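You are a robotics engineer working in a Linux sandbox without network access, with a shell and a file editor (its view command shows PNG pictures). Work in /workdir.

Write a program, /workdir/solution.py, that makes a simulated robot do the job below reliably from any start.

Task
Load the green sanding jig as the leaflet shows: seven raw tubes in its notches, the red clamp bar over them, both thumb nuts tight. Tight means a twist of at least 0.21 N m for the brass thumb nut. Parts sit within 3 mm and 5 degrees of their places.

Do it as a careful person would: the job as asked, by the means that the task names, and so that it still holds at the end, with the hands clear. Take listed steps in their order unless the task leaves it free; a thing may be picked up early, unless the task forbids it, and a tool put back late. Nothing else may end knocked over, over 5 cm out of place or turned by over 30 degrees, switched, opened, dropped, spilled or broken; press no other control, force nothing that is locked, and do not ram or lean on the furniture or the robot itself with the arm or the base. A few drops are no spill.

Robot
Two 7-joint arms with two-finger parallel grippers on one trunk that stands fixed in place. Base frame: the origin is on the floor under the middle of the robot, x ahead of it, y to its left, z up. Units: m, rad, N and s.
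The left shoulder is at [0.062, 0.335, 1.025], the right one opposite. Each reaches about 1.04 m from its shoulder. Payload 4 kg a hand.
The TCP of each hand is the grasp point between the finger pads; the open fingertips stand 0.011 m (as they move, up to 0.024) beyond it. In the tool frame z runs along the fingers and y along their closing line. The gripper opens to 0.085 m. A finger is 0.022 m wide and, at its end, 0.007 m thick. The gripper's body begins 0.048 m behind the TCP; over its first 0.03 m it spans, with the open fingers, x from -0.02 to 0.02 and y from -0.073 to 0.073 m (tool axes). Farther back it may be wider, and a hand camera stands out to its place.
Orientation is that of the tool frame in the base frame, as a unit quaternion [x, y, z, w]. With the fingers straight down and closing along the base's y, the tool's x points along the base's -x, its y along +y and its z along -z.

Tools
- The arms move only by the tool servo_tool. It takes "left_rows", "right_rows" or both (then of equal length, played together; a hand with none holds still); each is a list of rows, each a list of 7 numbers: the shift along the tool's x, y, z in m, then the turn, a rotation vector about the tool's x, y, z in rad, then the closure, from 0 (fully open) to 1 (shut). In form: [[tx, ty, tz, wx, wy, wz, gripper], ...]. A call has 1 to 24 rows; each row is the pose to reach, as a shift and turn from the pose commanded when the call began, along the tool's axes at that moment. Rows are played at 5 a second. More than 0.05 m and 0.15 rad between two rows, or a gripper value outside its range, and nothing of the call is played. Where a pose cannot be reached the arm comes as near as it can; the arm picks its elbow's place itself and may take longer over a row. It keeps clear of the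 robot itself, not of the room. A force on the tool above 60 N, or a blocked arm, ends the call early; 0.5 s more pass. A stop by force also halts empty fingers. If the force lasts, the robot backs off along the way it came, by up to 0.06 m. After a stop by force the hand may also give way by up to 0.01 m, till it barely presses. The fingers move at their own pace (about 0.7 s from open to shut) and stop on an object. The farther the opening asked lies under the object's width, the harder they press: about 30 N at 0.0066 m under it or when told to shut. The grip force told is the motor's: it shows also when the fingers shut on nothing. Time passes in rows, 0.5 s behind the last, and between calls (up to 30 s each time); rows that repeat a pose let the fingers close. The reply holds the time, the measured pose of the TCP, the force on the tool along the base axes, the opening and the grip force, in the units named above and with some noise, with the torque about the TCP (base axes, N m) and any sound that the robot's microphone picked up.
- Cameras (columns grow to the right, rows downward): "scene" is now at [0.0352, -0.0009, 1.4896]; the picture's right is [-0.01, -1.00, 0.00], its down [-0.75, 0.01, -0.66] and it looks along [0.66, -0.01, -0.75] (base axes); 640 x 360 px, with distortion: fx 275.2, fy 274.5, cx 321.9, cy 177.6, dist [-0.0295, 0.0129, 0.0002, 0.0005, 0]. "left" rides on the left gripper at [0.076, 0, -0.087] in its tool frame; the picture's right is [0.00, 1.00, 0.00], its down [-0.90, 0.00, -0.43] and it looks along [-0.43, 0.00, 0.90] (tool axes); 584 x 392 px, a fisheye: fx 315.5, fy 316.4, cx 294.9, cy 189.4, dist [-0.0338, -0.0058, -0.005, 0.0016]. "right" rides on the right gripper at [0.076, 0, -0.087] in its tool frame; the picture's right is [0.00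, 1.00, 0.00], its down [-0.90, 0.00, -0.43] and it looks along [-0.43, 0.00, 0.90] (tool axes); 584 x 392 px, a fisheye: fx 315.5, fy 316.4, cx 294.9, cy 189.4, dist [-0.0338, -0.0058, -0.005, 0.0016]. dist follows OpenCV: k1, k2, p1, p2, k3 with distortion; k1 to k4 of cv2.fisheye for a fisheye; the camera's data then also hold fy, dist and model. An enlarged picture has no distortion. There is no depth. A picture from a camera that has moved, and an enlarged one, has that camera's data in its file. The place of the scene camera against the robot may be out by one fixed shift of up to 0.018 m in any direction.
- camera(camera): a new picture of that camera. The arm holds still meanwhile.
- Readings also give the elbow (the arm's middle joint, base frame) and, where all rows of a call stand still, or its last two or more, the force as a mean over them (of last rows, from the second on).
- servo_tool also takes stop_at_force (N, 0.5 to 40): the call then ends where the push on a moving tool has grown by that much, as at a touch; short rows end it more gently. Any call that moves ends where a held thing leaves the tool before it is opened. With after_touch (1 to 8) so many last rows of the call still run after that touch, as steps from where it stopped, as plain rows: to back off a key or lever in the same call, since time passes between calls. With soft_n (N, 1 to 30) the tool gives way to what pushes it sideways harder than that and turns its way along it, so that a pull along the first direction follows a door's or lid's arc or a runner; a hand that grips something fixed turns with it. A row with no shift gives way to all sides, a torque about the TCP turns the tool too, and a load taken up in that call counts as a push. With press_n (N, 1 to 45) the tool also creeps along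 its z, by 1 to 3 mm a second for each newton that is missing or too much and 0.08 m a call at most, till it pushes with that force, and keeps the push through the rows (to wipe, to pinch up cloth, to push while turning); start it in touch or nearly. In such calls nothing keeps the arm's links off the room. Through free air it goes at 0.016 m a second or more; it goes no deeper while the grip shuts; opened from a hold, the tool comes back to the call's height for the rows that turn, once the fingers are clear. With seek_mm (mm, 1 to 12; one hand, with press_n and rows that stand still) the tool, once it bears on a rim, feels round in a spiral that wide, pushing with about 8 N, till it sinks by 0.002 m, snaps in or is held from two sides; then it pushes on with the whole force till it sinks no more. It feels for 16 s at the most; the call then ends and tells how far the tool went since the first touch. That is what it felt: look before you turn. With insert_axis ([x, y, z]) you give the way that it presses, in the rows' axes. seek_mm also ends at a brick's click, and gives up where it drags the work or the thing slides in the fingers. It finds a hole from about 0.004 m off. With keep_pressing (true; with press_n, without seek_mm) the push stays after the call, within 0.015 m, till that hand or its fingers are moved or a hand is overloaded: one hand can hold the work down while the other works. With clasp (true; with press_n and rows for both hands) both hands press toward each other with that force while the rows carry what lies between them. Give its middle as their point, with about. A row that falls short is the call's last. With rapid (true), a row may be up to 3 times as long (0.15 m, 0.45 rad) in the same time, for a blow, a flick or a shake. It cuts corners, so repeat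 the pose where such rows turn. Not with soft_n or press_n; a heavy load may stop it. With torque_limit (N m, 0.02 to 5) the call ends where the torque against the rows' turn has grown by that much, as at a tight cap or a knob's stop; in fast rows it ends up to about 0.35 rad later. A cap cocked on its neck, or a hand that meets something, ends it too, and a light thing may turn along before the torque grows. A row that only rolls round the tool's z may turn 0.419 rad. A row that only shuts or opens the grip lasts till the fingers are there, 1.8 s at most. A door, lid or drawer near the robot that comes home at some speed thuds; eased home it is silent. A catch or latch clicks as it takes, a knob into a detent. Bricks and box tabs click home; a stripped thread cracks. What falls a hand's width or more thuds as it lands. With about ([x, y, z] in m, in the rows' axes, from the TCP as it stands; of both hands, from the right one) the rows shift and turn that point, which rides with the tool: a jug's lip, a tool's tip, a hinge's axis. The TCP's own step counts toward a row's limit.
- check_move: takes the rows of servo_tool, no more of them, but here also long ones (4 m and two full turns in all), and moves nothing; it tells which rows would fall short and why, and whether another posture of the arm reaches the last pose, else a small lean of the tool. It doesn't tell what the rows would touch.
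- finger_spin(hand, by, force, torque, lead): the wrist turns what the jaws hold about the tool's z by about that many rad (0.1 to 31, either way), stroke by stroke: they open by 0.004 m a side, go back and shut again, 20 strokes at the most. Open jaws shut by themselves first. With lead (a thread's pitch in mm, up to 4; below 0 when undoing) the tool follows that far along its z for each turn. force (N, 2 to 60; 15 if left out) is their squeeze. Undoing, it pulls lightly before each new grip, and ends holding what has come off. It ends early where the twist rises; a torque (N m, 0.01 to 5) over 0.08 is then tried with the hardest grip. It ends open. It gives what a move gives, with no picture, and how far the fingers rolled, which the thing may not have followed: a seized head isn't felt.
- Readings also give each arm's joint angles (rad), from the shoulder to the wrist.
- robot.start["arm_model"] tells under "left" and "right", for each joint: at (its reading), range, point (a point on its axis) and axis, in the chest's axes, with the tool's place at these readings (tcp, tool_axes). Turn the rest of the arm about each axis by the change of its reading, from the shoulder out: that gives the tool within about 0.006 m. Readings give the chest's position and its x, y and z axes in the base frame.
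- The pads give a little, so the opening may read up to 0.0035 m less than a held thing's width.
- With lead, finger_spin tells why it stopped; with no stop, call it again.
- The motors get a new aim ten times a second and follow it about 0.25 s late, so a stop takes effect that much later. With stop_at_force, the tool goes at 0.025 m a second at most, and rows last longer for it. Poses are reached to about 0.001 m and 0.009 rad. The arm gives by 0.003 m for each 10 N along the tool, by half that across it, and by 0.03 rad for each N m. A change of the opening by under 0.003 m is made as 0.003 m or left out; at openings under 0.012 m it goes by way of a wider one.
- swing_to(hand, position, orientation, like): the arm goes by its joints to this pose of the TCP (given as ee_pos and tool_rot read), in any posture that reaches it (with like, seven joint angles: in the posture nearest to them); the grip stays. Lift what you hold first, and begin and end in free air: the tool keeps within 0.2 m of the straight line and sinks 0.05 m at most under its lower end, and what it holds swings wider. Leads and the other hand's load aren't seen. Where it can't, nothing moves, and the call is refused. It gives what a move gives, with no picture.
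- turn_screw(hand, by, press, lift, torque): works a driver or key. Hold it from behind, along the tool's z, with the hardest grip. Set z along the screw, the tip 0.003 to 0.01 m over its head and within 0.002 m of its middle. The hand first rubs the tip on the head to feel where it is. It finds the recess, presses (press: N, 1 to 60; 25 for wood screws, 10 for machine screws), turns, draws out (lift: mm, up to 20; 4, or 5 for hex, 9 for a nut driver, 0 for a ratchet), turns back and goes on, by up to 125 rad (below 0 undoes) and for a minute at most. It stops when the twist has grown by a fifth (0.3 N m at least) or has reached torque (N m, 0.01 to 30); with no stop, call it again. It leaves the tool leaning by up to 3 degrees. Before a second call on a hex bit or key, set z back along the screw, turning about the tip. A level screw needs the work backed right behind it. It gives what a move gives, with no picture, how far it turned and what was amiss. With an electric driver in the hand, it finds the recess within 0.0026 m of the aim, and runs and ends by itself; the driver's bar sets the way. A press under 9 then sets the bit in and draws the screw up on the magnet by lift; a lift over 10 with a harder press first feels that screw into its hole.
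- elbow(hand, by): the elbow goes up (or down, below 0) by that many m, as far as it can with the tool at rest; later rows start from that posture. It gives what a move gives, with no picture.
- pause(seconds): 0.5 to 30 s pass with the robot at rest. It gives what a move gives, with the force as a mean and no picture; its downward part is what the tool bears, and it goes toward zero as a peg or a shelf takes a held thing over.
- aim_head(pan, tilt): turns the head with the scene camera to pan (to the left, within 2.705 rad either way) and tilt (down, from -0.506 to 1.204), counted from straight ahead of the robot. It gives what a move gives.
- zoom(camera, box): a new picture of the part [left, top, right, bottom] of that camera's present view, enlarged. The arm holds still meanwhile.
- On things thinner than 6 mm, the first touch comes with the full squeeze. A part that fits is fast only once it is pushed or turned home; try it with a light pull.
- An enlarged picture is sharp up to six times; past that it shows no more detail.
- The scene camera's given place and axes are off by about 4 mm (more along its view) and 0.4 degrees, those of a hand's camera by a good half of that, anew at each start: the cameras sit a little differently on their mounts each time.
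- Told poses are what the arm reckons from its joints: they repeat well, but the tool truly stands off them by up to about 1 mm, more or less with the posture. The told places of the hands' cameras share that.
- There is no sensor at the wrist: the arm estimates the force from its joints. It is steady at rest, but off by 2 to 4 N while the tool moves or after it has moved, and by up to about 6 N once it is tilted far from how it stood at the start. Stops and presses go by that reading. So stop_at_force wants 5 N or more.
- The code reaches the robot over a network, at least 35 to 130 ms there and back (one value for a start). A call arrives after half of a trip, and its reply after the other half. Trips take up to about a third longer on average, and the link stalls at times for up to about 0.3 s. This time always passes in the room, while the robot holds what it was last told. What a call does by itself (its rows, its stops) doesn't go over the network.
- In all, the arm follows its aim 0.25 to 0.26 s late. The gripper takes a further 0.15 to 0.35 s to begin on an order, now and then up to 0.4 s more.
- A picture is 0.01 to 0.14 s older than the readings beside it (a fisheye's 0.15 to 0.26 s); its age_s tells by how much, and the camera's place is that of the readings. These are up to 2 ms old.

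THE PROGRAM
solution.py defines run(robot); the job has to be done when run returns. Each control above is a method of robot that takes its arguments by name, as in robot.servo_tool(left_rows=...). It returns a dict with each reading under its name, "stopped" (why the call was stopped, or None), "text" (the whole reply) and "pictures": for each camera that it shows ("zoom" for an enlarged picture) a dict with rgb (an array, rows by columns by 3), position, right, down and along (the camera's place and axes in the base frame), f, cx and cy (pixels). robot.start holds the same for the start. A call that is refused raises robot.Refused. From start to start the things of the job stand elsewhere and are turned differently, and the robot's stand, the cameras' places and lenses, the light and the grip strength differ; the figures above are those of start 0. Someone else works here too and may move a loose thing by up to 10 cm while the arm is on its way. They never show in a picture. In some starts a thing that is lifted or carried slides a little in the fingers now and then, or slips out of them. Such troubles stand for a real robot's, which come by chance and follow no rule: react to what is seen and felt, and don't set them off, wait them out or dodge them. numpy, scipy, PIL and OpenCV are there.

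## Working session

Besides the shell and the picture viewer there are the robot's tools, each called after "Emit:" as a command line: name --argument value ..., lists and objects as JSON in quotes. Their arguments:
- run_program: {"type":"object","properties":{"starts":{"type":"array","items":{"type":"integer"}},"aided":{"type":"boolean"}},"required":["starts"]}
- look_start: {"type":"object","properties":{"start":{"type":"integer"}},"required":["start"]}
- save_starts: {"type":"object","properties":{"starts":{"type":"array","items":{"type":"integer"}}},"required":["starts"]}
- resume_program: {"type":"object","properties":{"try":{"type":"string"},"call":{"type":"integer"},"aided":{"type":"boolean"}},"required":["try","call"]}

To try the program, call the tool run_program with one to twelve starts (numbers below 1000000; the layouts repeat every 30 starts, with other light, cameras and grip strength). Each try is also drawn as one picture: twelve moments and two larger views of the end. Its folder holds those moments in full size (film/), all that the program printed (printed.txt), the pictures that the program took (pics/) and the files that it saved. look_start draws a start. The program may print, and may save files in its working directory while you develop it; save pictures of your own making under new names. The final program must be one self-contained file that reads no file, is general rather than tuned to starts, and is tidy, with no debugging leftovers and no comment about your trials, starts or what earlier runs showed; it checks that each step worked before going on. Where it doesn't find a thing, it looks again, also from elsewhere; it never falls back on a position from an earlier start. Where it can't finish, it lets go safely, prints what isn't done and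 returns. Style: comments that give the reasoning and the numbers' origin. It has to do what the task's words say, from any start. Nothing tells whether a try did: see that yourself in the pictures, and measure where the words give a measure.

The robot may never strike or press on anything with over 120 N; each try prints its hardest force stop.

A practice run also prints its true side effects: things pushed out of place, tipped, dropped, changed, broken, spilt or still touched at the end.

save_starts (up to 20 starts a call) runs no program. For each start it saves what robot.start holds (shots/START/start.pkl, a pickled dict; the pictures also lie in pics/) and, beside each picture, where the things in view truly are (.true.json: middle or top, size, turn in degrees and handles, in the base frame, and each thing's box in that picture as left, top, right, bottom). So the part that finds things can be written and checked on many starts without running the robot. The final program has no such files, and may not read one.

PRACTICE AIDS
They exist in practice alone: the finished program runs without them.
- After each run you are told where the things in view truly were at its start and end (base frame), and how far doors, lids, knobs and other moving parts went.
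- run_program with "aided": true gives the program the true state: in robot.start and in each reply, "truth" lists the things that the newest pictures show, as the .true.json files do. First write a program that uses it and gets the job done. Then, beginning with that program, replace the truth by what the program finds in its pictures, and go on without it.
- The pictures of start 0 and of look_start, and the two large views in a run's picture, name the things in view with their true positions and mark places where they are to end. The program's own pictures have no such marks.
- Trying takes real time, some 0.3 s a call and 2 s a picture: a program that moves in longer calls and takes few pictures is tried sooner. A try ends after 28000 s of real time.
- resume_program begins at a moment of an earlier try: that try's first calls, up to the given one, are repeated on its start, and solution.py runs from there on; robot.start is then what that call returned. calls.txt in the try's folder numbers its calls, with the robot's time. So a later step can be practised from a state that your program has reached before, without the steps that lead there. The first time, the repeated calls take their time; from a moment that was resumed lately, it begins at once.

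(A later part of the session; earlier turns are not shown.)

```bash
cd /workdir && cat src/e_room.py src/f_plan.py
```

```text
# ---------------------------------------------------------------------------------- obstacles
class Boxes:
    """A set of boxes, or one such set for each of many poses."""

    def __init__(self, centres, axes, halves):
        self.centres, self.axes, self.halves = centres, axes, halves

    def __add__(self, other):
        return Boxes(*(np.concatenate(pair) for pair in zip(vars(self).values(), vars(other).values())))

    def placed(self, axes, centre):
        return Boxes(self.centres @ np.swapaxes(axes, -1, -2) + centre[..., None, :],
                     axes[..., None, :, :] @ self.axes, self.halves)

    def widened(self, by):
        return Boxes(self.centres, self.axes, self.halves + [by, by, 0])

    def clearance(self, fixed):
        """The least gap to a fixed set, measured along the boxes' own axes (never too large)."""
        offset = (fixed.centres - self.centres[..., None, :])[..., None, :]
        axes, halves = self.axes[..., None, :, :], self.halves[:, None, None, :]
        share = np.abs(np.swapaxes(axes, -1, -2) @ fixed.axes)
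        mine = np.abs(offset @ axes) - halves - fixed.halves[:, None] @ np.swapaxes(share, -1, -2)
        theirs = np.abs(offset @ fixed.axes) - fixed.halves[:, None] - halves @ share
        return np.maximum(mine, theirs).max(-1).min()


def boxes(*ranges):
    """Upright boxes, each given by its x, y and z range."""
    ranges = np.array(ranges, float)
    return Boxes(ranges.mean(2), np.tile(np.eye(3), (len(ranges), 1, 1)), np.ptp(ranges, axis=2) / 2)


def rod(start, end, radius):
    """A row of cubes from one point to another."""
    return boxes(*np.linspace(start, end, 12)[..., None] + [-radius, radius])


# What stands fixed round the jig, as measured from it. The jig: plate, combs, end stops, studs
# and bolts. The leaflet leans back by 25 degrees. The shelf: front upright, upper boards, side.
JIG = boxes(((-0.158, 0.158), (-0.128, 0.128), (0, 0.010)),
            *[((x - 0.012, x + 0.012), (-0.099, 0.099), (0, 0.031)) for x in (-0.110, 0.110)],
            *[((x - 0.004, x + 0.004), (-0.1, 0.1), (0, 0.031)) for x in (-0.155, 0.155)],
            *[((x - 0.004, x + 0.004), (y - 0.004, y + 0.004), (0, z)) for x, y, z in STUDS],
            *[tuple(zip(bolt.min(0), bolt.max(0))) for bolt in BOLTS])
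BENCH = boxes(((-0.2, 0.29), (-0.403, 0.347), (-0.7, 0)))
LEAFLET = boxes(((0, 0.1), (-0.21, 0.21), (0, 0.32))).placed(turn_y(np.radians(25)), np.array([0.162, 0, 0]))
SHELF = boxes(((-0.148, -0.085), (0.355, 1.3), (-0.7, 1.3)), ((-0.148, 0.4), (0.355, 1.3), (0.28, 1.3)),
              ((-0.148, 0.4), (0.395, 1.3), (-0.7, 1.3)))
# A round thing gets a box a little under its diameter, since the corners overstate it.
SHAPES = {TUBE: boxes(((-0.15, 0.15), (-0.0055, 0.0055), (-0.0055, 0.0055))),
          BAR: boxes(((-0.127, 0.127), (-0.012, 0.012), (-0.006, 0.006))),
          NUT: boxes(((-0.0135, 0.0135), (-0.0135, 0.0135), (-0.008, 0.008))),
          EDGEWISE: boxes(((-0.0135, 0.0135), (-0.0055, 0.0055), (-0.022, 0.009))),
          CRADLE: boxes(((-0.104, 0.104), (-0.109, 0.109), (-0.011, -0.003)),
                        *[((x - 0.008, x + 0.008), (-0.109, 0.109), (-0.011, 0.011)) for x in (-0.096, 0.096)])}


def shape(thing):
    return SHAPES[thing.kind].placed(thing.axes, thing.centre)


def room_with(things):
    return sum(map(shape, things), JIG + BENCH + LEAFLET + SHELF)


@functools.lru_cache
def hand_shape(narrow, wide):
    """The space that a hand takes (tool frame) while its jaws move between two openings:
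    fingertips, fingers, knuckles, body, camera and wrist."""
    # A finger swings on a link of 57 mm, so its tip draws back as it opens.
    tip = FINGERTIP - 0.05715 + np.sqrt(0.05715 ** 2 - (narrow / 2 - 0.0059) ** 2)
    fingers = [((-0.011, 0.011), sorted([side * narrow / 2, side * (wide / 2 + thick)]), (tip - back, tip - front))
               for side in (-1, 1) for thick, front, back in ((0.007, 0, 0.006), (0.013, 0.006, 0.037))]
    return boxes(*fingers, ((-0.018, 0.018), (-wide / 2 - 0.034, wide / 2 + 0.034), (-0.048, tip - 0.037)),
                 ((-0.02, 0.02), (-0.073, 0.073), (-0.085, -0.048)),
                 ((-0.056, 0.097), (-0.046, 0.046), (-0.19, -0.08)),
                 ((-0.045, 0.045), (-0.045, 0.045), (-0.355, -0.19)))


def is_clear(body, start, goals, room, margin):
    """Whether a body that rides with the tool keeps this far from the room along straight legs."""
    def clearance(poses):
        return body.placed(attitude(poses).as_matrix(), poses[:, :3]).clearance(room)

    return clearance(start[None]) > margin and clearance(steps(start, goals, 0.015)) > margin


def can_travel(arm, poses, room):
    """Whether the empty hand can go from the gate through these poses."""
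    return is_clear(hand_shape(FULL_GAP, FULL_GAP), arm.gate, poses, room, 0.005) and arm.can_follow(poses)


# ----------------------------------------------------------------------------------- planning
# Costs rank the ways to move a thing: a deep, upright grip at its middle, with room to spare, is
# free, and 1 is about as bad as a grip 50 mm off the middle.
CARRY = 0.070                    # top of a nut on its stud; things are carried just over that
TURNING_X = -0.05                # over the jig at this x, a long thing turns clear of leaflet and shelf
TILTS = (0.0, 0.15, 0.3, 0.45, 0.53, 0.6, -0.25, -0.45)    # tilting gains reach, and keeps the hand off the leaflet
ROLLS = (0.0, 0.12, -0.12, 0.25, -0.25, 0.4, -0.4)
# How far beyond the TCP the thing's middle lies, and the cost: at the very tips it slips easily.
DEPTHS = ((0.0175, 0), (0.0195, 0.2), (0.0215, 0.6), (0.0232, 1.5))
# How much wider than the thing the jaws come down, the room wanted beside them, and the cost.
OPENINGS = ((0.018, 0.004, 0), (0.011, 0.002, 0.1), (0.0065, 0.0015, 0.25), (0.0055, 0, 1.5))
RELAY_COST = 3.0                 # of laying a thing aside and taking it a second time
DRAG_COST = 6.0                  # of drawing a thing free first
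# Pitches at which to let go of a fallen nut, and the cost. From under 0.65 rad it drops upright, up
# to 1.25 onto the edge of its disc, and up to 2 onto its side; from there another go takes it on.
RIGHTINGS = ((0, 0), (0.25, 0.6), (0.5, 1.5), (0.9, 4), (np.pi / 2, 7), (1.8, 7.3), (np.pi, 13))
WORST_COST = 20.0
# Shifts to try, along and across a thing; the long ones bring it out of a far corner.
DRAGS = ((0, 0.025), (0, -0.025), (-0.05, 0), (0.05, 0), (-0.09, 0), (-0.06, -0.05))
RELEASE = {TUBE: 0.017, BAR: 0.032, NUT: 0.040, EDGEWISE: 0.03}        # a finger has 15 mm between seated tubes


class Grip:
    """How a thing is held: how far along it, at what tilt against it, and how far beyond the TCP."""

    def __init__(self, kind, along, tilt, beyond):
        self.kind, self.along, self.tilt, self.beyond = kind, along, tilt, beyond
        self.width = 2 * kind.half[1]

    def hand(self, thing, roll):
        """The hand's pose that holds the thing so."""
        tilt = wrap(self.tilt + thing.pitch)
        fingers = turn_z(thing.heading) @ [np.sin(tilt), np.cos(tilt) * np.sin(roll), -np.cos(tilt) * np.cos(roll)]
        return np.r_[thing.world(np.array([self.along, 0, 0])) - self.beyond * fingers, thing.heading, tilt, roll]

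    def load(self):
        """The held thing's shape in the tool frame."""
        hand = self.hand(Thing(self.kind, np.zeros(5)), 0)
        back = attitude(hand).inv()
        return SHAPES[self.kind].placed(back.as_matrix(), back.apply(-hand[:3]))


@functools.lru_cache
def stances(arm, thing, rolls):
    """The ways for a hand to stand over a thing, as (cost, (thing with the hand's heading, roll))."""
    natural = arm.bearing(thing.centre)
    headings = np.arange(8) * np.pi / 8 if thing.kind is NUT and thing.pitch in (0, np.pi) else [thing.heading]
    turns = [wrap(heading + flip - natural) for heading in headings for flip in (0, np.pi)]
    return [(0.3 * turn ** 2 + 5 * abs(roll), (thing.turned(natural + turn), roll))
            for turn in turns for roll in rolls if abs(turn) < 2.5]        # the last joint ends at 3 rad


class Transfer:
    """A way for one arm to take a thing, carry it over a target and put it there."""

    def __init__(self, arm, grip, opening, source, goal, cost):
        self.arm, self.grip, self.opening, self.cost = arm, grip, opening, cost
        (self.lying, take_roll), (self.target, self.roll) = source, goal
        self.take, self.put = grip.hand(self.lying, take_roll), grip.hand(self.target, self.roll)
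        # Held off its middle, a thing may sag by 10 degrees.
        self.height = max(CARRY + 2 * grip.kind.half[2], self.lying.centre[2] + 0.01) + 0.25 * abs(grip.along)
        self.approach = above(self.take, self.take[2] + self.height + 0.01 - self.lying.centre[2])
        self.route = None

    def find_route(self, room):
        """Take the straight way if it is free, else turn the thing at the turning place. The
        leaflet stands loose, so a way that passes near it comes last."""
        arm, grip = self.arm, self.grip
        lifted = raised(self.take, self.height - self.lying.centre[2])
        over = raised(self.put, self.height - self.target.centre[2])
        drawn_in, arrived, turned = (grip.hand(thing.at(TURNING_X, y, self.height), self.roll) for thing, y in
                                     ((self.lying, self.lying.centre[1]), (self.lying, 0), (self.target, 0)))
        if all(is_clear(hand_shape(0.05, 0.05), arm.gate, [pose], SHELF + LEAFLET, margin)
               for pose, margin in ((self.approach, 0.008), (over, 0.004))):
            straight, bent = [lifted, over], [lifted, arrived, turned, over]
            body = hand_shape(grip.width, grip.width) + grip.load
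            for route, berth in ((straight, 0.025), (bent, 0.025), ([lifted, drawn_in, *bent[1:]], 0), (bent, 0), (straight, 0)):
                if (arm.overreach(route).max() < 0 and is_clear(body, lifted, route[1:], room + LEAFLET.widened(berth), 0.005)
                        and arm.can_follow([self.approach, self.take, *route, self.put, over, arm.gate])):
                    self.route = route
                    return True
        return False


def spare_places(kind, others):
    """Free places to lay a thing aside: for a tube the cradle's slots, 31 mm apart, and for the
    rest the bench left of the jig. There is to be room for a finger round them."""
    if kind is TUBE:
        places = [Thing(TUBE, [*cradle.world(np.array([x, 0.031 * k, 0.011])), cradle.heading, 0])
                  for cradle in others if cradle.kind is CRADLE for x in (0, -0.04) for k in range(3, -4, -1)]
        others = [other for other in others if other.kind is not CRADLE]
    else:
        places = [Thing(kind, [x, y, kind.half[2], 0, 0]) for x in (-0.03, -0.1, 0.04) for y in (0.17, 0.21, 0.25)]
    return [place for place in places if all(shape(place).widened(0.014).clearance(shape(other)) > 0 for other in others)]


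def targets_for(thing, places, others):
    """Where a thing may go, as (cost, thing there): to one of the places (earlier ones preferred),
    or aside, where it is easier to take. A fallen nut has to be righted on the bench first."""
    spare = spare_places(thing.kind, others)
    if thing.kind is NUT and thing.pitch:
        return [(cost + 0.2 * rank, Thing(NUT, [*place.centre[:2], nut_rest(pitch) + 0.002, heading, pitch]))
                for rank, place in enumerate([place for place in spare if place.centre[1] > 0.2][:3])
                for pitch, cost in RIGHTINGS for heading in np.arange(8 if 0 < pitch < np.pi else 1) * np.pi / 4]
    return ([(rank, place) for rank, place in enumerate(places) if place.kind is thing.kind]
            + [(RELAY_COST + 0.2 * rank, place) for rank, place in enumerate(spare) if place.distance(thing) > 0.02])


def plan_transfer(arms, thing, places, others, failures, bound=WORST_COST):
    """The best way to take the thing to one of its targets. failures are hand poses whose grips
    came to nothing. None if every way costs more than the bound."""
    kind, room, targets = thing.kind, room_with(others), targets_for(thing, places, others)
    lift = SHAPES[kind].placed(thing.axes, thing.centre + np.outer(np.arange(kind.half[1] + 0.006, CARRY, 0.006), UP))
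    if any(lift.clearance(shape(other)) < -0.001 for other in others if other.kind is not CRADLE):
        return None              # something lies on top of it

    def fits(arm, grip, stance, opening, margin):
        pose = grip.hand(*stance)
        top = above(pose, CARRY + 0.035)
        return (abs(pose[4]) < 1.2 and arm.overreach([pose, top]).max() < 0
                and is_clear(hand_shape(grip.width, opening), pose, [top], room.widened(margin), 0.0008))

    @functools.lru_cache(None)
    def goals(arm, grip):
        """The best few ways to put it down. Only a round tube may be rolled there, and the bar
        only goes level onto its studs if it is held near its middle."""
        options = [(rank + cost, goal) for rank, target in targets
                   if target not in PLACES[BAR] or abs(grip.along) < 0.045
                   for cost, goal in stances(arm, target, ROLLS if kind is TUBE else (0,))]
        options.sort(key=lambda option: option[0])
        options = (option for option in options if fits(arm, grip, option[1], RELEASE[kind], 0))
        return list(itertools.islice(options, 30 if kind is NUT else 3))       # a nut has many headings

    def distrust(pose):
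        """A grip that failed gives way to others, and a thing that was missed to other things."""
        return sum(2 * (np.abs(pose - failure) < [0.008] * 3 + [0.1] * 3).all()
                   + 0.5 * (np.abs((failure[:3] - thing.centre) @ thing.axes)[:2] < kind.half[:2] + 0.005).all()
                   for failure in failures)

    # A bar that sits askew on its studs locks on them, unless it is lifted by its lower end.
    jammed = thing.distance(PLACES[BAR][0]) < 0.04 and abs(thing.pitch) > 0.03
    # Best first: a way to take it is checked only when its turn comes, then paired with ways to put it.
    queue, tie = [], itertools.count()
    offsets = [0] if kind is NUT else np.linspace(-0.8, 0.8, 13) * kind.half[0]
    grip_for = functools.lru_cache(None)(Grip)
    for along, tilt, (beyond, shallow), arm in itertools.product(offsets, TILTS, DEPTHS, arms):
        cost = (250 * along ** 2 + 10 * abs(along) + max(1.5 * tilt, -3 * tilt) + shallow
                + 3 * np.hypot(*(thing.centre - arm.shoulder)[:2]))
        queue += [(cost + awkward + narrow, next(tie), arm, grip_for(kind, along, tilt - source[0].pitch, beyond),
                   source, spare, margin, None)
                  for awkward, source in stances(arm, thing, ROLLS if kind is TUBE or thing.pitch else ROLLS[:3])
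                  if not jammed or along * np.sign(source[0].pitch) < -0.08
                  for spare, margin, narrow in OPENINGS]
    heapq.heapify(queue)
    paired = set()
    while queue and queue[0][0] < bound:
        cost, _, arm, grip, source, spare, margin, goal = heapq.heappop(queue)
        if goal is not None:
            transfer = Transfer(arm, grip, grip.width + spare, source, goal, cost)
            if transfer.find_route(room):
                return transfer
        elif (grip, source) not in paired and fits(arm, grip, source, grip.width + spare, margin):
            paired.add((grip, source))
            cost += distrust(grip.hand(*source))
            for extra, goal in goals(arm, grip):
                heapq.heappush(queue, (cost + extra, next(tie), arm, grip, source, spare, margin, goal))
    return None


def plan_drag(arm, thing, places, others, bound):
    """For a thing that leaves the fingers little room: hand poses that bring the shut fingertips
    down on its back and draw it to where taking it costs less than the bound. Else None."""
    kind, room = thing.kind, room_with(others)
    for shift in DRAGS @ turn_z(wrap(thing.heading, np.pi)).T[:2]:
        moved = thing.at(*(thing.centre + shift))
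        swept = SHAPES[kind].placed(thing.axes, np.linspace(thing.centre, moved.centre, 9)[1:] + 0.002 * UP)
        on_bench = (np.abs(moved.centre - BENCH.centres[0]) < BENCH.halves[0] - 0.03)[:2].all()
        if not (on_bench and swept.clearance(room) > -0.002 and plan_transfer([arm], moved, places, others, [], bound)):
            continue
        ways = sorted(stances(arm, thing, (0,) if kind is TUBE else ROLLS), key=lambda way: way[0])
        for tilt, along, (_, (lying, roll)) in itertools.product(TILTS, (0, -0.4, 0.4), ways):
            # It is the lowest edge of the fingertips that has to bear there, or a nut would tip.
            start = np.r_[lying.world(kind.half * [along, 0, 1]), lying.heading, tilt, roll]
            start[:3] -= attitude(start).apply([-0.011 * np.sign(tilt), 0.007 * np.sign(roll), FINGERTIP])
            end = start + np.r_[shift, 0, 0, 0]
            poses = [above(start, 0.115), start, end, above(end, 0.115)]
            if arm.overreach(poses).max() < 0 and is_clear(hand_shape(0, 0), arm.gate, poses, room, 0) and arm.can_follow(poses):
                return poses[:3]
    return None


def in_sight(pose, point):
    """Whether the hand's picture, which ends 0.6 rad above its axis, shows the point past the leaflet."""
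    tool = attitude(pose)
    lens = pose[:3] + tool.apply(LENS)
    _, down, along = tool.apply(LENS_AXES) @ (point - lens)
    return -down < 0.5 * along and rod(lens, point, 0.012).clearance(LEAFLET) > 0


def plan_looks(arm, lying, along, room, failures):
    """Two poses, 0.12 m apart and 0.2 m up, from which the hand sees in stereo the half that it
    is to grip, end included, and the points that the pictures should take in. Each time that the
    thing was missed, they lie elsewhere. None if there is no room for them."""
    half = lying.kind.half[0] * (-1 if along < -0.03 else 1)
    if lying.kind is NUT:
        lying, half = lying.turned(arm.bearing(lying.centre)), 0
    frame = lying.world(block(half / 2 + (abs(half) / 2 + 0.03) * ACROSS, (-0.03, 0.03), (0,)))
    aim = half * (0.6 if half > 0 else 0.85)   # the fingers would hide what lies beyond its near end
    pairs = ([arm.viewing(lying.world(np.array([aim, shift + side, 0])), lying.heading + turn, tilt, 0.2) for side in (0.06, -0.06)]
             for turn in (0, 0.6, -0.6, 1.2, -1.2) for shift in (0, -0.06, 0.06, -0.11, 0.11) for tilt in (0.4, 0.2, 0.6, 0.8))
    pairs = (poses for poses in pairs
             if all(in_sight(pose, frame.mean(0)) for pose in poses) and can_travel(arm, poses + [arm.gate], room))
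    misses = sum(np.linalg.norm(failure[:3] - lying.centre) < 0.005 for failure in failures)
    pairs = list(itertools.islice(pairs, 2 * misses + 1))
    return (pairs[-1], frame) if pairs else None
```

```bash
cd /workdir && cat src/g_job.py
```

```text
# ------------------------------------------------------------------------------------ the job
AHEAD = 0.70                     # only where the head begins to look: a bench within the arms' reach
BENCH_HALVES = [block(ACROSS * 0.23 - 0.02, y, (0.01,)) for y in ((-0.42, 0.1), (-0.13, 0.36))]
# Views of the jig for a hand's calibration, as x, y, heading, tilt and height. They differ widely
# in heading, so that the mounting error can be told from the jig's place.
CALIBRATION_VIEWS = ((-0.06, 0, -0.4, 0.35, 0.25), (0.07, 0, 0, 0.45, 0.25), (-0.06, -0.02, 0.7, 0.25, 0.22),
                     (-0.04, -0.07, 1.5, 0.3, 0.2), (-0.04, 0.06, 1.5, 0.45, 0.2))
# What has to be free for tubes and bar to go in.
WORK_SPACE = boxes(((-0.15, 0.15), (-0.10, 0.10), (0.011, 0.1)), ((-0.125, -0.095), (-0.13, 0.13), (0.011, 0.1)))
# How far from its place a seated thing may seem to the head. The stops hold a tube to 1 mm, while
# one that rides on a stop seems at least 7 mm off. A nut seems to move by 6 mm as it runs down.
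SEATED = {TUBE: 0.0055, BAR: 0.004, NUT: 0.012}
LEAD = 0.00125                   # the pitch of an M8 thread
NUT_SEAT = 0.0545                # a nut's middle when it bears on the bar, 37.7 rad down the thread
RUN_DOWN = 34                    # rad: leaves 0.7 mm, since a nut that bears alone levers the bar up
TIGHT = 0.21                     # N m, as asked


class Job:
    def __init__(self, robot):
        self.robot = robot
        self.arms = [Arm(robot, side, (AHEAD, 0, 0)) for side in ('left', 'right')]
        self.head, self.calibrated = None, False
        self.empty = [place for kind in PLACES for place in PLACES[kind]]      # in the leaflet's order
        self.spun = {}           # for each stud that a nut has sunk onto, how far that is run down
        self.twists = {}         # for each such stud, the twists with which its nut has resisted
        self.failures = []       # hand poses of grips that came to nothing
        self.baulked = []        # each arm that found no room at a thing, with that thing
        self.doubted = []        # things that were let go again because their ends did not show
        self.setbacks = self.drags = 0         # both since a place was last filled

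    def work(self):
        for _ in range(40):      # ten things, with room for relays and second goes
            try:
                if not self.calibrated:
                    self.find_jig()
                things = self.survey()
                if self.empty:
                    self.load(things)
                elif self.undone():
                    self.tighten()
                else:
                    return
            except (Setback, self.robot.Refused) as setback:
                print('Looking again: %s' % setback)
                self.setbacks += 1
            for arm in self.arms:
                arm.withdraw()
            if self.setbacks > 10:
                break
        raise Trouble('go after go went wrong')

    def undone(self):
        """What is not done, in words."""
        missing = ['%d %s(s) not in place' % (count, kind.name) for kind in PLACES
                   if (count := sum(place.kind is kind for place in self.empty))]
        return missing + ['the %s nut not tight' % arm.side for arm, place in zip(self.arms, PLACES[NUT])
                          if not self.is_tight(place)]

    # Looking

    def find_jig(self):
        """Clear the head's view, find the jig and calibrate all three cameras on it."""
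        for arm in self.arms:
            arm.move(np.r_[arm.park_pose[0], arm.pose[1:]])    # straight back first: the shelf is beside it
            arm.park()
        if not any(self.calibrate_head(pan) for pan in (0, 0.35, -0.35)):
            raise Trouble('the head does not find the jig')
        for arm in self.arms:
            arm.eye.setting[:3] = self.head.jig
            if not any(self.calibrate_hand(arm, shift) for shift in (0, -0.03)):
                raise Trouble('the %s hand does not make out the jig' % arm.side)
        self.calibrated = True

    def calibrate_head(self, pan):
        self.robot.aim_head(pan=pan, tilt=0.84)                # the bench lies 0.75 m below the head
        raw = self.robot.camera(camera='scene')['pictures']['scene']
        head = self.head = Camera(self.robot, 'scene', raw, (AHEAD, AHEAD * np.tan(pan), 0))
        wide = head.look(block((-0.3, 0.3), (-0.55, 0.5), (0,)))
        if spot_jig(head, [wide], 0.2, 0.008, np.radians(np.arange(-12, 13, 4))) < 0.25:
            return False
        views = [head.look(part) for part in [PLATE] + BENCH_HALVES]
        spot_jig(head, views, 0.016, 0.002, np.radians(np.arange(-3, 4)))
        return calibrate(head, views) > 0.35

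    def calibrate_hand(self, arm, shift):
        views = []
        arm.go(arm.gate)
        for x, y, heading, tilt, height in CALIBRATION_VIEWS:
            arm.go(arm.viewing(np.array([x + shift, -arm.sign * y, 0.01]), -arm.sign * heading, tilt, height))
            views.append(arm.eye.look(block(0.16 * ACROSS, 0.13 * ACROSS, (0.01,))))
        arm.withdraw()
        spot_jig(arm.eye, views, 0.04, 0.002)                  # the head's idea may be 2 cm out
        return calibrate(arm.eye, views) > 0.35

    @property
    def seats(self):
        """The places that a thing can sit in: a nut counts only where it was felt to sink."""
        return PLACES[TUBE] + PLACES[BAR] + list(self.spun)

    def seat_of(self, thing):
        return next((place for place in self.seats if thing.distance(place) < SEATED[place.kind]), None)

    def survey(self):
        """Look at the whole bench and note which places are empty; returns the things seen."""
        things = find_things([self.head.look(half) for half in BENCH_HALVES], self.seats)
        if all(place.kind is not TUBE for place in self.empty) and PLACES[BAR][0] in map(self.seat_of, things):
            # The tubes were seen seated before the bar went on, and under it they cannot move.
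            things = [thing for thing in things if thing.kind is not TUBE] + PLACES[TUBE]
        taken = [self.seat_of(thing) for thing in things]
        empty = [place for kind in PLACES for place in PLACES[kind] if place not in taken]
        if len(empty) < len(self.empty):
            self.setbacks = self.drags = 0
        self.empty = empty
        for nut, place in zip(things, taken):
            if self.spun.get(place):
                self.check_run_down(nut, place)
        return things

    def search(self, kind, things):
        """Look over the bench with the hands' cameras for a thing that the head does not see."""
        for arm in self.arms[::-1 if kind is TUBE else 1]:
            views = []
            for x, y in itertools.product((0.1, -0.1), (0.26, 0.17, 0.05)):
                target = np.array([x, arm.sign * y, 0.01])
                pose = arm.viewing(target, 0, 0.35, 0.27)
                if can_travel(arm, [pose], room_with(things)):
                    arm.go(arm.gate, pose)
                    views.append(arm.eye.look(target + block((-0.12, 0.12), (-0.15, 0.15), (0,))))
            arm.withdraw()
            # A nut on its stud is told from a loose one by its line of sight, so view by view.
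            for group in [[view] for view in views] if kind is NUT or not views else [views]:
                found = [thing for thing in find_things(group, self.seats, 0.35) if thing.kind is kind
                         and not self.seat_of(thing) and all(thing.distance(seen) > 0.02 for seen in things)]
                if found:
                    return found
        self.setbacks += 3       # a third search would show no more than two
        raise Setback('no loose %s is to be seen' % kind.name)

    # Loading

    def load(self, things):
        """Move one thing: what lies in the way first, else one of the kind that is due."""
        due = self.empty[0].kind
        loose = [thing for thing in things if thing.kind is not CRADLE
                 and (not self.seat_of(thing) or thing.kind is BAR and due is TUBE)]
        # A seat fixes a thing's pose better than the head can see it.
        things = [thing if thing in loose else self.seat_of(thing) or thing for thing in things]
        in_the_way = [thing for thing in loose if shape(thing).clearance(WORK_SPACE) < 0]
        wanted = in_the_way or [thing for thing in loose if thing.kind is due] or self.search(due, things)
        things = things + [thing for thing in wanted if thing not in things]
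        places = [place for place in self.empty if place.kind is due and len(in_the_way) < 2]
        arm, thing, (poses, frame) = self.choose(sorted(wanted, key=lambda thing: -thing.centre[1]), things, places)

        arm.go(arm.gate, gap=FULL_GAP)
        views = []
        for pose in poses:
            arm.go(pose)
            views.append(arm.eye.look(frame))
        # The neighbours are measured too, and one of them goes first if it is in the way.
        near = [thing] + [other for other in loose if other is not thing and shape(other).clearance(shape(thing)) < 0.025]
        measured = {old: located(old, views, things) for old in near}
        if measured[thing] is None or thing.kind is NUT and self.seat_of(measured[thing]):
            self.failures.append(np.r_[thing.centre, 0, 0, 0])
            raise Setback('the %s is not where it was seen' % thing.kind.name)
        things = [measured.get(old) or old for old in things]
        for thing in filter(None, measured.values()):
            others = [other for other in things if other is not thing]
            transfer = plan_transfer([arm], thing, places, others, self.failures)
            if not transfer and thing.kind is NUT and 0.9 < thing.pitch < 2.5:     # leaning, as between two tubes
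                edgewise = Thing(EDGEWISE, [*thing.centre + 0.005 * UP, thing.heading + np.pi / 2, 0])
                transfer = plan_transfer([arm], edgewise, [], others, self.failures)
            # Each further drag has to gain more, or a tube would be drawn on to the bench's edge.
            bound = transfer.cost - DRAG_COST * (1 + self.drags) if transfer else WORST_COST
            drag = bound > 2 and plan_drag(arm, thing, places, others, bound)
            if drag:
                return self.drag(arm, *drag)
            if transfer:
                if not can_travel(arm, [poses[-1], transfer.approach], room_with(others)):
                    arm.go(arm.gate)
                self.failures.append(transfer.take)            # till it has worked
                self.pick(transfer)
                self.put(transfer)
                self.failures.pop()
                return
        self.baulked.append((arm, near[0]))
        raise Setback('there is no room to take the %s' % near[0].kind.name)

    def choose(self, wanted, things, places):
        """The easiest of the wanted things, the arm for it, and how that arm is to look at it."""
        room, best = room_with(things), None
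        for bound in (5, 8, WORST_COST):       # a low bound ends the search early for a hard thing
            for thing in wanted:
                others = [other for other in things if other is not thing]
                arms = [arm for arm in self.arms
                        if not any(arm is tried and thing.distance(old) < 0.005 for tried, old in self.baulked)]
                transfer = plan_transfer(arms, thing, places, others, self.failures, bound)
                looks = transfer and plan_looks(transfer.arm, transfer.lying, transfer.grip.along, room, self.failures)
                if looks:
                    best, bound = (transfer.arm, thing, looks), transfer.cost - 0.2
            if best:
                return best
        # The head only guesses heights, so a close look may still show a way. Each go tries another.
        options = [(arm, thing, looks) for thing in wanted
                   for arm in sorted(self.arms, key=lambda arm: -arm.sign * thing.centre[1])
                   if (looks := plan_looks(arm, thing.facing(arm.bearing(thing.centre)), 0, room, self.failures))]
        if not options:
            raise Trouble('the hands cannot get near a loose %s' % wanted[0].kind.name)
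        return options[self.setbacks % len(options)]

    def drag(self, arm, over, start, end):
        """The pads have more friction than the bench, so a thing follows when they bear on it."""
        self.drags, self.setbacks = self.drags + 1, self.setbacks + 1
        arm.go(arm.gate, over, gap=0)
        arm.go(raised(start, 0.008), step=0.005, stop_at_force=10)
        # The arm is a spring of 1 to 3 N a mm. It goes down in short legs till it bears with
        # 4 N, four times a tube's weight, and then keeps that depth.
        idle = arm.upthrust
        for by in np.arange(0.004, -0.014, -0.002):
            if arm.move(raised(start, by)) or arm.upthrust > idle + 4:
                return arm.move(raised(start, by), raised(end, by), step=0.004)

    def pick(self, transfer):
        arm, lying = transfer.arm, transfer.lying
        arm.go(transfer.approach, gap=transfer.opening)
        arm.go(transfer.take, step=0.005, stop_at_force=10)
        arm.set_gap(0)
        self.check_grip(transfer)
        # A long thing that has shifted lengthwise feels just the same, but would sweep a wider
        # path, so the head looks for one of its ends. If the next go finds the thing at the very
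        # same spot, it had not shifted, and the arm merely hides its ends.
        if lying.kind in (TUBE, BAR) and all(lying.distance(old) > 0.01 for old in self.doubted):
            if not lying.shows_an_end(self.head.look(lying.world(lying.kind.corners * 1.3))):
                self.doubted.append(lying)
                raise Setback('the %s may have shifted' % lying.kind.name)
        arm.go(transfer.route[0], step=0.005, stop_at_force=25)        # nothing here weighs 5 N: more is a snag
        arm.go(*transfer.route[1:], step=0.025)
        self.check_grip(transfer)

    def check_grip(self, transfer):
        # The pads give, so the opening may read 3.5 mm under the thing's width.
        if not -0.0045 < transfer.arm.gap - transfer.grip.width < 0.002:
            raise Setback('the fingers do not hold the %s' % transfer.grip.kind.name)

    def put(self, transfer):
        arm, kind, put = transfer.arm, transfer.grip.kind, transfer.put
        place = next((place for place in self.empty if transfer.target.distance(place) < 0.001), None)
        if kind is TUBE:
            arm.move(raised(put, 0.016), step=0.005, stop_at_force=8)      # free air down to 7 mm over the stops
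        if kind is BAR and place:
            put = self.start_on_studs(arm, put)
        # The bar rubs on the studs with up to 10 N.
        arm.move(raised(put, -0.002), step=0.002, stop_at_force=14 if kind is BAR else TOUCH)
        if kind is NUT and place and arm.pose[2] > put[2] + 0.004:
            # The bore is only 0.5 mm wider than the stud, so it may have to be felt for.
            down = arm.told_rotation.inv().apply(-UP)
            arm.play([[0, 0, 0, 0, 0, 0, 1]] * 5, press_n=TOUCH, seek_mm=4, insert_axis=down.tolist())
        self.check_grip(transfer)
        # On top of a stud or of the combs it stands 9 mm high or more; less is a slide in the fingers.
        if arm.pose[2] > put[2] + 0.0065:
            if not arm.move(transfer.route[-1], step=0.005, stop_at_force=15):
                arm.go(*transfer.route[::-1], step=0.025)
            raise Setback('the %s does not go down into its place' % kind.name)
        if kind is NUT and place:
            self.spun[place], self.twists[place] = 0.0, []
        arm.set_gap(RELEASE[kind])

    def start_on_studs(self, arm, put):
        """Get both of the bar's holes 4 mm onto the studs; returns the pose straight below.
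        The bar pivots in the fingers under 3 N at one end, so one hole may go on alone unfelt,
        and farther down the bar would jam askew. A sway swings the other hole over its stud."""
        sway = np.array([0.003, 0, 0, 0, 0, 0])
        for shift in np.vstack([[0, 0, 0], ring(0.002, 6), ring(0.004, 12)]):      # a hole catches from 1.2 mm off
            pose = raised(put, 0.022) + np.r_[shift, 0, 0, 0]
            arm.go(raised(pose, 0.01), step=0.005, stop_at_force=14)
            if not arm.move(pose, step=0.002, stop_at_force=TOUCH):
                arm.move(pose + sway, pose - sway, pose, step=0.001)
                return np.r_[arm.pose[:2], put[2:]]
        return put

    # Tightening

    def is_tight(self, place):
        """One stroke's reading scatters by 0.07 N m, so two have to reach the asked twist."""
        return sum(twist >= TIGHT for twist in self.twists.get(place, [])) >= 2

    def tighten(self):
        """Run both nuts down, then tighten them by turns, so that the bar stays level."""
        pairs = list(zip(self.arms, PLACES[NUT]))
        for arm, place in pairs:
            if self.spun[place] < RUN_DOWN - 0.3:
                self.run_down(arm, place)
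        for _ in range(8):       # three strokes close the 0.7 mm
            for arm, place in pairs:
                self.twists[place].append(self.stroke(arm, place))
            if all(self.is_tight(place) for _, place in pairs):
                return
        self.setbacks += 3
        raise Setback('the nuts do not yet resist enough')

    def straddle(self, arm, place, turn=0.0):
        """Bring the open jaws down round the disc of a nut, with their tips 2 mm over the bar."""
        z = max(NUT_SEAT, place.centre[2] - self.spun[place] / (2 * np.pi) * LEAD)
        pose = np.r_[place.centre[:2], z + 0.018, arm.bearing(place.centre) + turn, 0, 0]
        arm.go(arm.gate, raised(pose, 0.04), gap=0.045)
        arm.go(pose, step=0.005, stop_at_force=10)

    def leave(self, arm):
        """Rise off the nut and wait at the gate, out of the other hand's way."""
        arm.go(raised(arm.pose, 0.04), gap=0.045, step=0.015)
        arm.go(arm.gate)

    def run_down(self, arm, place):
        """Spin a nut down by count; the wrist's estimate is too rough to feel it land."""
        self.straddle(arm, place)
        for _ in range(8):       # a call ends after about 12 rad
            to_go = RUN_DOWN - self.spun[place]
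            if to_go < 0.3:
                return self.leave(arm)
            reply = arm.read(self.robot.finger_spin(hand=arm.side, by=min(31, to_go), torque=0.3, lead=1000 * LEAD))
            self.spun[place] += abs(reply['fingers rolled'])
        raise Setback('the %s nut does not run down' % arm.side)

    def check_run_down(self, nut, place):
        """The head's line of sight meets the stud at the nut's height, good to 2 mm. A nut that
        stands well above its seat has not followed the fingers, whatever twist they felt."""
        eye = nut.views[0].eye
        z = eye[2] + (nut.centre[2] - eye[2]) * (place.centre[0] - eye[0]) / (nut.centre[0] - eye[0])
        if z > NUT_SEAT + 0.003:
            self.spun[place], self.twists[place] = max(0, (place.centre[2] - z) / LEAD * 2 * np.pi), []
            self.setbacks += 3
            raise Setback('a nut has not come down onto the bar')

    def stroke(self, arm, place):
        """Roll a nut on by 1.2 rad with the hardest grip, which slips at about 0.3 N m and so
        cannot harm the thread. Returns the twist with which the nut resisted."""
        def mean_twist(count):
            readings = []
            for _ in range(count):
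                if arm.play([[0, 0, 0, 0, 0, 0.06, arm.closure]]):
                    raise Setback('the %s hand was stopped on its nut' % arm.side)
                readings.append(arm.twist)
            return np.mean(readings)

        self.straddle(arm, place, turn=0.6)
        arm.set_gap(0)
        if abs(arm.gap - 2 * NUT.half[1]) > 0.0045:
            del self.spun[place], self.twists[place]
            raise Setback('there is no nut on the %s stud' % arm.side)
        mean_twist(4)            # the pads take up the load
        # A reading scatters by 0.13 N m and holds the joint's own friction. So it is averaged,
        # and the same roll with open jaws is taken off.
        loaded = mean_twist(16)
        arm.set_gap(0.045)
        free = mean_twist(6)
        self.leave(arm)
        return loaded - free


def run(robot):
    job = Job(robot)
    try:
        job.work()
        print('Done: the jig is loaded and both nuts are tight.')
    except (Trouble, Setback, robot.Refused) as trouble:
        for arm in job.arms:
            with contextlib.suppress(Trouble, robot.Refused):
                arm.withdraw()
        print('Not done, as %s: %s.' % (trouble, ', '.join(job.undone())))
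```

```bash
cd /workdir && cat src/d_things.py; cat tmp/e10.py tmp/e11.py; cat tmp/faults2.py; cat ok.py
```

```text
# ------------------------------------------------------------------------------------- things
class Kind:
    """A sort of loose thing: its colour, half its size, and corners that span its outline."""

    def __init__(self, name, stuff, size, turns, corners=None):
        self.name, self.stuff, self.half = name, stuff, np.array(size) / 2
        self.turns = turns       # degrees of heading, either way, at which to look for it
        self.corners = block(*np.outer(self.half, (-1, 1))) if corners is None else corners


# A tube's underside mirrors the ground, so its outline ends 4 mm under its axis. A nut shows
# only its knurled disc, the upper 8 mm. The cradle is a board with a slotted rail at each end.
TUBE = Kind('tube', 'brown', (0.300, 0.0127, 0.0127), 90,
            np.vstack([np.maximum(ring(0.0064, 16)[:, ::-1] + [x, 0, 0], [x, -1, -0.004]) for x in (-0.1497, 0.1497)]))
BAR = Kind('bar', 'red', (0.254, 0.024, 0.012), 90)
NUT = Kind('nut', 'brass', (0.0285, 0.0285, 0.016), 0, np.vstack([ring(0.0147, 24) + [0, 0, z] for z in (0.001, 0.008)]))
CRADLE = Kind('cradle', 'wood', (0.208, 0.218, 0.022), 45,
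              np.vstack([block((-0.104, 0.104), (-y, y), z) for y, z in ((0.109, (-0.011, -0.003)), (0.095, (0.011,)))]))
# The upper part of a nut on its rim, taken by its faces. Its middle lies 5 mm over the nut's, and
# the nut may sink by 3 mm more as the squeeze sets it straight.
EDGEWISE = Kind('nut', 'brass', (0.012, 0.015, 0.044), 0)
LEVEL = [0.01, 0.01, 1e-4, 0.03, 1e-4]         # spread of a fit that keeps height and pitch


class Thing:
    """A thing at a pose: x, y, z of its middle, heading and pitch of its length."""

    def __init__(self, kind, pose):
        self.kind, self.pose = kind, np.array(pose, float)
        self.centre, (self.heading, self.pitch) = self.pose[:3], self.pose[3:]
        self.axes = turn_z(self.heading) @ turn_y(-self.pitch)

    def world(self, points):
        return points @ self.axes.T + self.centre

    def project(self, view, points):
        return view.project(self.world(points))

    @property
    def ends(self):
        return self.world(np.array([[-1, 0, 0], [1, 0, 0]]) * self.kind.half)

    def turned(self, heading):
        """The same thing with its heading, or the opposite one, renamed."""
        return Thing(self.kind, [*self.centre, heading, self.pitch * np.sign(np.cos(heading - self.heading))])

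    def facing(self, bearing):
        """The same thing under that one of its two headings which lies nearer to a bearing."""
        return self.turned(bearing + wrap(self.heading - bearing, np.pi))

    def at(self, x, y, z):
        return Thing(self.kind, [x, y, z, self.heading, self.pitch])

    def slid(self, eye, z):
        """The thing moved along its line of sight to this height."""
        sight = self.centre - eye
        return self.at(*(eye + sight * (z - eye[2]) / sight[2]))

    def distance(self, other):
        """How far its ends lie from those of another thing; infinite for another kind."""
        if other.kind is not self.kind:
            return np.inf
        if self.kind is NUT:
            return np.linalg.norm(self.centre - other.centre)
        return min(np.linalg.norm(self.ends[::way] - other.ends, axis=1).max() for way in (1, -1))

    def filling(self, views, lengths):
        """At these distances along it: above 0 where the views show its colour, below 0 where
        they show something else. Three tracks are taken, as a hole or a stud may break one."""
        half = self.kind.half
        tracks = self.world(block(lengths, half[1] * np.array([-0.7, 0, 0.7]), [half[2] / 2]))
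        return sum(np.nan_to_num(view.sample(self.kind.stuff, tracks) - 0.5) for view in views).reshape(-1, 3).max(1)

    def centred(self, views):
        """The thing slid along its length, by up to 30 mm, to where its colour fills it best. Of
        equally good places the nearest counts, since an end may be out of sight."""
        if self.kind is NUT:
            return self
        half = int(1000 * self.kind.half[0])
        scores = np.convolve(self.filling(views, np.arange(-half - 30, half + 31) / 1000), np.ones(2 * half + 1), 'valid')
        shift = min(np.flatnonzero(scores > scores.max() - 0.5) - 30, key=abs)
        return self.at(*self.world(np.array([shift / 1000, 0, 0])))

    def shows_an_end(self, view):
        """Whether its colour ends within about 15 mm of where one of its ends should be."""
        steps = np.linspace(0.008, 0.022, 8)
        return any(self.filling([view], way * (self.kind.half[0] - steps)).mean() > 0
                   > self.filling([view], way * (self.kind.half[0] + steps)).mean() for way in (1, -1))

    def refined(self, views, spread, reaches):
        """The thing at the pose that fits the views best. spread bounds the change along it,
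        across it, upward, in heading and in pitch. The result also holds the views, the points
        of its axis that they show, and its support: the share of its outline on an edge."""
        def changed(by):
            return Thing(self.kind, self.pose + np.r_[turn_z(self.heading) @ by[:3], by[3:] * (self.kind is not NUT)])

        outlines = [Outline(view, self.kind.stuff, self.kind.corners, self, 0.008) for view in views]
        thing = changed(fit(outlines, changed, np.zeros(5), spread, reaches))
        thing.views = views
        thing.seen = thing.world(np.vstack([outline.points[outline.seen] for outline in outlines]) * [1, 0, 0])
        thing.support = min(outline.hits(thing) / (outline.seen.sum() + 3) for outline in outlines)
        return thing


# Measured on the jig: the tops of the studs, notches 28 mm apart, the bar resting on the tubes,
# and a nut where it meets the thread.
STUDS = [np.array([-0.110, y, 0.063]) for y in (0.113, -0.113)]
PLACES = {TUBE: [Thing(TUBE, [0, 0.028 * k, 0.028, 0, 0]) for k in range(3, -4, -1)],
          BAR: [Thing(BAR, [-0.110, 0, 0.0403, np.pi / 2, 0])],
          NUT: [Thing(NUT, [x, y, 0.062, 0, 0]) for x, y, _ in STUDS]}
CELL = 0.002                     # a plan view's raster, about two of the head's enlarged pixels


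def plan_view(views, stuff, z):
    """The stuff as seen from straight above, taking all of it to lie at this height."""
    points = grid((-0.40, 0.34), (-0.50, 0.42), z, CELL)
    layers = np.array([view.sample(stuff, points) for view in views])
    image = np.nansum(layers, 0) / np.maximum(np.isfinite(layers).sum(0), 1)
    x, y = points[..., 0], points[..., 1]
    image[(x > 0.2) & (np.abs(y) < 0.235)] = 0             # the leaflet's drawings
    image[(x < -0.25) | (y > 0.345) | (y < -0.44)] = 0     # beside the bench: its red legs, the shelf
    return points, np.float32(image)


def spot(views, kind, z, least):
    """Places where a rectangle of the kind's size is filled with its colour, to at least this
    share, and its surroundings are not; best first."""
    points, image = plan_view(views, kind.stuff, z)
    size = np.int32(kind.half[1::-1] / CELL) * 2 + 1
    wider = size + 2 * max(3, size.min() // 4)
    side = int(np.hypot(*image.shape))
    hits = []
    for heading in np.radians(np.arange(-kind.turns, kind.turns + 1, 1.5)):    # a tube's ends move by 2 cells
        c, s = np.cos(heading), np.sin(heading)
        to_image = np.array([[c, s, 0], [-s, c, 0]])
        to_image[:, 2] = np.array(image.shape[::-1]) / 2 - to_image[:, :2] @ [side / 2, side / 2]
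        turned = cv2.warpAffine(image, to_image, (side, side), flags=cv2.INTER_LINEAR | cv2.WARP_INVERSE_MAP)
        inside = cv2.blur(turned, size)
        around = (cv2.blur(turned, wider) * wider.prod() - inside * size.prod()) / (wider.prod() - size.prod())
        score = inside - around
        for row, column in np.argwhere((score > least / 2) & (score == cv2.dilate(score, np.ones((5, 5))))):
            place = points[0, 0] + np.r_[(to_image @ [column, row, 1])[::-1], 0] * CELL
            hits.append((score[row, column], Thing(kind, [*place, heading, 0])))
    things, core = [], block(np.linspace(-1, 1, 31), ACROSS[2:7], (0,)) * kind.half
    for _, thing in sorted(hits, key=lambda hit: -hit[0]):
        cells = (thing.world(core) - points[0, 0]) / CELL
        if cv2.remap(image, *np.float32(cells.T[1::-1]), cv2.INTER_LINEAR).mean() > least:
            things.append(thing)
            # What one thing explains does not count again.
            image[(np.abs((points - thing.centre) @ thing.axes) < kind.half + 0.004).all(-1)] = 0
    return things


def resting_height(thing, others):
    """The height of a thing's middle if it lies in the cradle, on the jig or on the bench."""
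    half = thing.kind.half[2]
    for other in others:
        if other.kind is CRADLE and (np.abs((thing.centre - other.centre) @ other.axes)[:2] < 0.098).all():
            return half + (0.0157 if thing.kind is TUBE else 0.008)        # its slots, its board
    if (np.abs(thing.centre[:2]) < PLATE.max(0)[:2]).all():
        on_combs = thing.kind is not NUT and np.abs(thing.ends[:, 1]).max() < 0.1
        return half + (0.0217 if on_combs else 0.010)                      # the notches, the plate
    return half


def find_things(views, places, least=0.5):
    """Everything that the views show on the bench. One eye tells no height, so a thing that
    lines up with one of the places is taken to be as high as that, and any other to be at rest."""
    eye = views[0].eye
    things = [cradle.refined(views, LEVEL, (0.02, 0.01, 0.005, 0.003)) for cradle in spot(views, CRADLE, 0.011, 0.45)[:1]]
    for kind in PLACES:
        for thing in spot(views, kind, 0.02 if kind is TUBE else 0.012, least)[:len(PLACES[kind])]:
            # The bar's place lies 30 mm above the plan view, where it looks 11 mm too long.
            heights = [place.centre[2] for place in places
                       if thing.slid(eye, place.centre[2]).distance(place) < (0.02 if kind is BAR else 0.012)]
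            thing = thing.slid(eye, heights[0] if heights else resting_height(thing, things))
            things.append(thing.refined(views, LEVEL, (0.008, 0.004)).centred(views).refined(views, LEVEL, (0.004, 0.002)))
    return things


# A nut that has fallen may lie any way up. These headings and pitches are about 9 degrees apart.
ATTITUDES = [(heading, pitch) for pitch in np.linspace(0, np.pi, 21)
             for heading in np.linspace(0, 2 * np.pi, int(40 * np.sin(pitch)) + 1, endpoint=False)]


def nut_rest(pitch):
    """How high a pitched nut's middle is when an edge of its collar or disc is on the ground."""
    return max(r * abs(np.sin(pitch)) - z * np.cos(pitch) for r, z in ((0.008, -0.008), (0.0143, -0.003), (0.0143, 0.008)))


def nut_sketch(axis):
    """How a nut with this axis looks along z, in mm. One layer tells where it shows brass; the
    other is above 0 where it is busy with knurls and rims, and below 0 on its plain faces."""
    x, y = np.mgrid[-18:19, -18:19]
    a, b, c = axis
    slant = np.hypot(a, b) + 1e-9
    along, across = (a * x + b * y) / slant, (a * y - b * x) / slant

    def cylinder(radius, low, high):
        beyond = (along - np.clip(along, low * slant, high * slant)) / (abs(c) + 0.02)
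        return np.clip(0.5 + radius - np.hypot(across, beyond), 0, 1)

    if c < 0:                    # its top faces the eye
        bore, plain = cylinder(4, 8, 8), cylinder(13, 8, 8) * (1 - cylinder(5.5, 8, 8))
    else:
        bore, plain = cylinder(4, -8, -8), cylinder(13, -3, -3) * (1 - cylinder(9.5, -8, -3))
    brass = np.maximum(cylinder(14.5, -3, 8), cylinder(8, -8, 0)) - bore
    return np.float32(np.dstack([brass, brass - 2 * plain]))


def fallen_nut(near, views, others):
    """The nut near this point if a pair of views shows that it does not stand upright, else None."""
    patch = grid((-0.028, 0.0281), (-0.028, 0.0281), 0, 0.00025)
    frames = [Rotation.align_vectors([near - view.eye], [UP])[0].as_matrix() for view in views]
    scores = []
    for view, frame in zip(views, frames):
        spots = near + patch @ frame.T
        brass = np.nan_to_num(view.sample('brass', spots))
        light = cv2.GaussianBlur(np.nan_to_num(view.pick(view.log[..., 1], view.project(spots))), (0, 0), 1)
        # Within 2 mm, the light on a plain face varies by under 8 %, and on a rim by over 20 %.
        busy = np.clip((cv2.morphologyEx(light, cv2.MORPH_GRADIENT, np.ones((7, 7))) - 0.08) / 0.12, 0, 1)
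        image = cv2.blur(np.float32(np.dstack([brass - 0.5, brass * (busy - 0.42)])), (5, 5))[::4, ::4]
        sketches = [nut_sketch(Thing(NUT, [0, 0, 0, *pose]).axes[:, 2] @ frame) for pose in ATTITUDES]
        scores.append([cv2.matchTemplate(image, sketch, cv2.TM_CCORR).ravel() for sketch in sketches])
    scores = np.array(scores)
    best = scores.max(2).sum(0).argmax()
    heading, pitch = ATTITUDES[best]
    if pitch < 0.35 or scores[:, best].max(1).min() < 250:     # a nut in plain sight scores 300 to 500
        return None
    # Each view gives two coordinates of its middle, across the line of sight.
    shifts = patch[72:-72:4, 72:-72:4, :2].reshape(-1, 2)[scores[:, best].argmax(1)]
    centre = near + np.linalg.lstsq(np.vstack([frame.T[:2] for frame in frames]), shifts.ravel(), rcond=None)[0]
    nut = Thing(NUT, [*centre, heading, np.pi if pitch > np.pi - 0.35 else pitch])
    z = resting_height(nut, others) - NUT.half[2] + nut_rest(nut.pitch)
    return nut.at(*centre[:2], z) if abs(centre[2] - z) < 0.005 else nut


def located(thing, views, others):
    """A thing's pose from a hand's pair of close views, or None if they do not show it there."""
    for rise in (0, 0.015, 0.03, 0.045):       # it may lie on top of something
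        rough = thing.slid(thing.views[0].eye, thing.centre[2] + rise)
        rough = rough.refined(thing.views + views, [0.01, 0.01, 0.01, 0.03, 0.04], (0.012, 0.008, 0.005)).centred(views)
        close = rough.refined(views, [0.005, 0.005, 0.005, 0.02, 0.02], (0.005, 0.003, 0.002))
        if thing.kind is NUT and (nut := fallen_nut(close.centre, views, others)):
            return nut
        if close.support > 0.35:               # a shiny tube gives 0.5 or more, bare ground next to none
            # A flank that is hidden or mirrors its ground makes a thing seem up to 7 mm too high.
            # So the height of that ground counts where it can; a grip that is too deep is safe.
            z = resting_height(close, others)
            if -0.004 < close.seen[:, 2].mean() - z < 0.008 and abs(close.pitch) < 0.03:
                return Thing(thing.kind, [*close.centre[:2], z, close.heading, 0]).refined(views, LEVEL, (0.004, 0.002))
            return close
    return None
Job.tighten = lambda job: job.twists.update({p: [1, 1] for p in PLACES[NUT]})
@hook(Job, 'find_jig')
def _(old, job):
    old(job); job.spun[PLACES[NUT][0]] = 0.0; job.twists[PLACES[NUT][0]] = []
@hook(Job, 'load')
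def _(old, job, things):
    if job.setbacks > 1: raise Trouble('enough')
    old(job, things)
@hook(Job, 'drag')
def _(old, job, arm, over, start, end):
    print('   drag', start * [1000, 1000, 1000, 57.3, 57.3, 57.3], end[:3] * 1000); DBG['trace'] = True
    old(job, arm, over, start, end); DBG['trace'] = False
@hook(Arm, 'read')
def _(old, arm, reply):
    r = old(arm, reply)
    if DBG.get('trace'): print('        ', arm.pose * [1000, 1000, 1000, 57.3, 57.3, 57.3], np.array(reply[arm.side + '_force']), 'gap %.1f q6 %.2f' % (arm.gap * 1000, arm.joints[5]), [(show(t), t.tilt) for t in truths() if t.kind is NUT and t.centre[2] < 0.05], (reply['stopped'] or '')[:200])
    return r
import random
RND = random.Random()
COUNT = {TUBE: 0, BAR: 0, NUT: 0}
@hook(Job, 'find_jig')
def _(old, job):
    old(job); RND.seed(int(job.head.jig[1] * 1e7))
@hook(Job, 'pick')
def _(old, job, t):
    k = t.grip.kind; n = COUNT[k]; COUNT[k] += 1
    if k is TUBE and t.arm.side == 'right' and t.target.centre[2] > 0.025 and abs(t.target.centre[1] + 0.084) < 0.001 and COUNT.get('done', 0) < 2:
        COUNT['done'] = COUNT.get('done', 0) + 1
        t.target = Thing(k, [RND.uniform(-0.02, 0), -0.140, 0.024, 0, 0]); t.roll = 0; t.put = t.grip.hand(t.target, 0)
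        t.route = [t.route[0], raised(t.put, t.height - t.target.centre[2])]
        print('      FAULT retarget', show(t.target))
    old(job, t)
@hook(Job, 'drag')
def _(old, job, arm, *poses):
    print('      drag', poses[1][:3] * 1000, (poses[2] - poses[1])[:2] * 1000, poses[1][3:]); old(job, arm, *poses)
    print('      dragged to', (arm.pose - poses[2])[:3] * 1000, 'gap', arm.gap)
"""ok.py NNN: one line per try of an aided run, from its log's end line."""
import sys,glob,re,ast
import numpy as np
for n in sys.argv[1:]:
  for d in sorted(glob.glob(f'runs/{n}_start*'),key=lambda d:int(d.split('start')[1])):
    L=open(d+'/log.txt').read().split('\n'); e=[l for l in L if l.startswith('end t')][0]
    T=[(t.split('[')[0],np.array(t.split('[')[1][:-1].split(),float)) for t in ast.literal_eval(e[e.index('['):])]
    tubes=sum(k=='tube' and abs(p[0])<2.5 and abs(p[2]-28)<1.5 and abs((p[1]+14)%28-14)<2.5 for k,p in T)
    bar=sum(k=='bar' and abs(p[0]+110)<2.5 and abs(p[1])<2.5 and abs(p[2]-40)<1.5 for k,p in T)
    nuts=[int(p[2]) for k,p in T if k=='nut' and abs(p[0]+110)<2.5 and abs(abs(p[1])-113)<2.5]
    print(d.split('start')[1],tubes,bar,nuts,e.split('[')[0],[l[:60] for l in L if l.startswith(('Look','Not','CRASH'))])
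    import pickle
    V=pickle.load(open(d+'/views.pkl','rb'))
    lf=[(np.array(t['centre'])-V['jig'],t['yaw']) for v in V['log'] for t in v['truth'] or [] if t['name']=='leaflet']
    if lf and (np.abs(lf[-1][0][:2]-[0.234,0]).max()>0.003 or abs(lf[-1][1]+90)>1): print('   LEAFLET',lf[-1])
    if not lf: print('   leaflet not seen')
```

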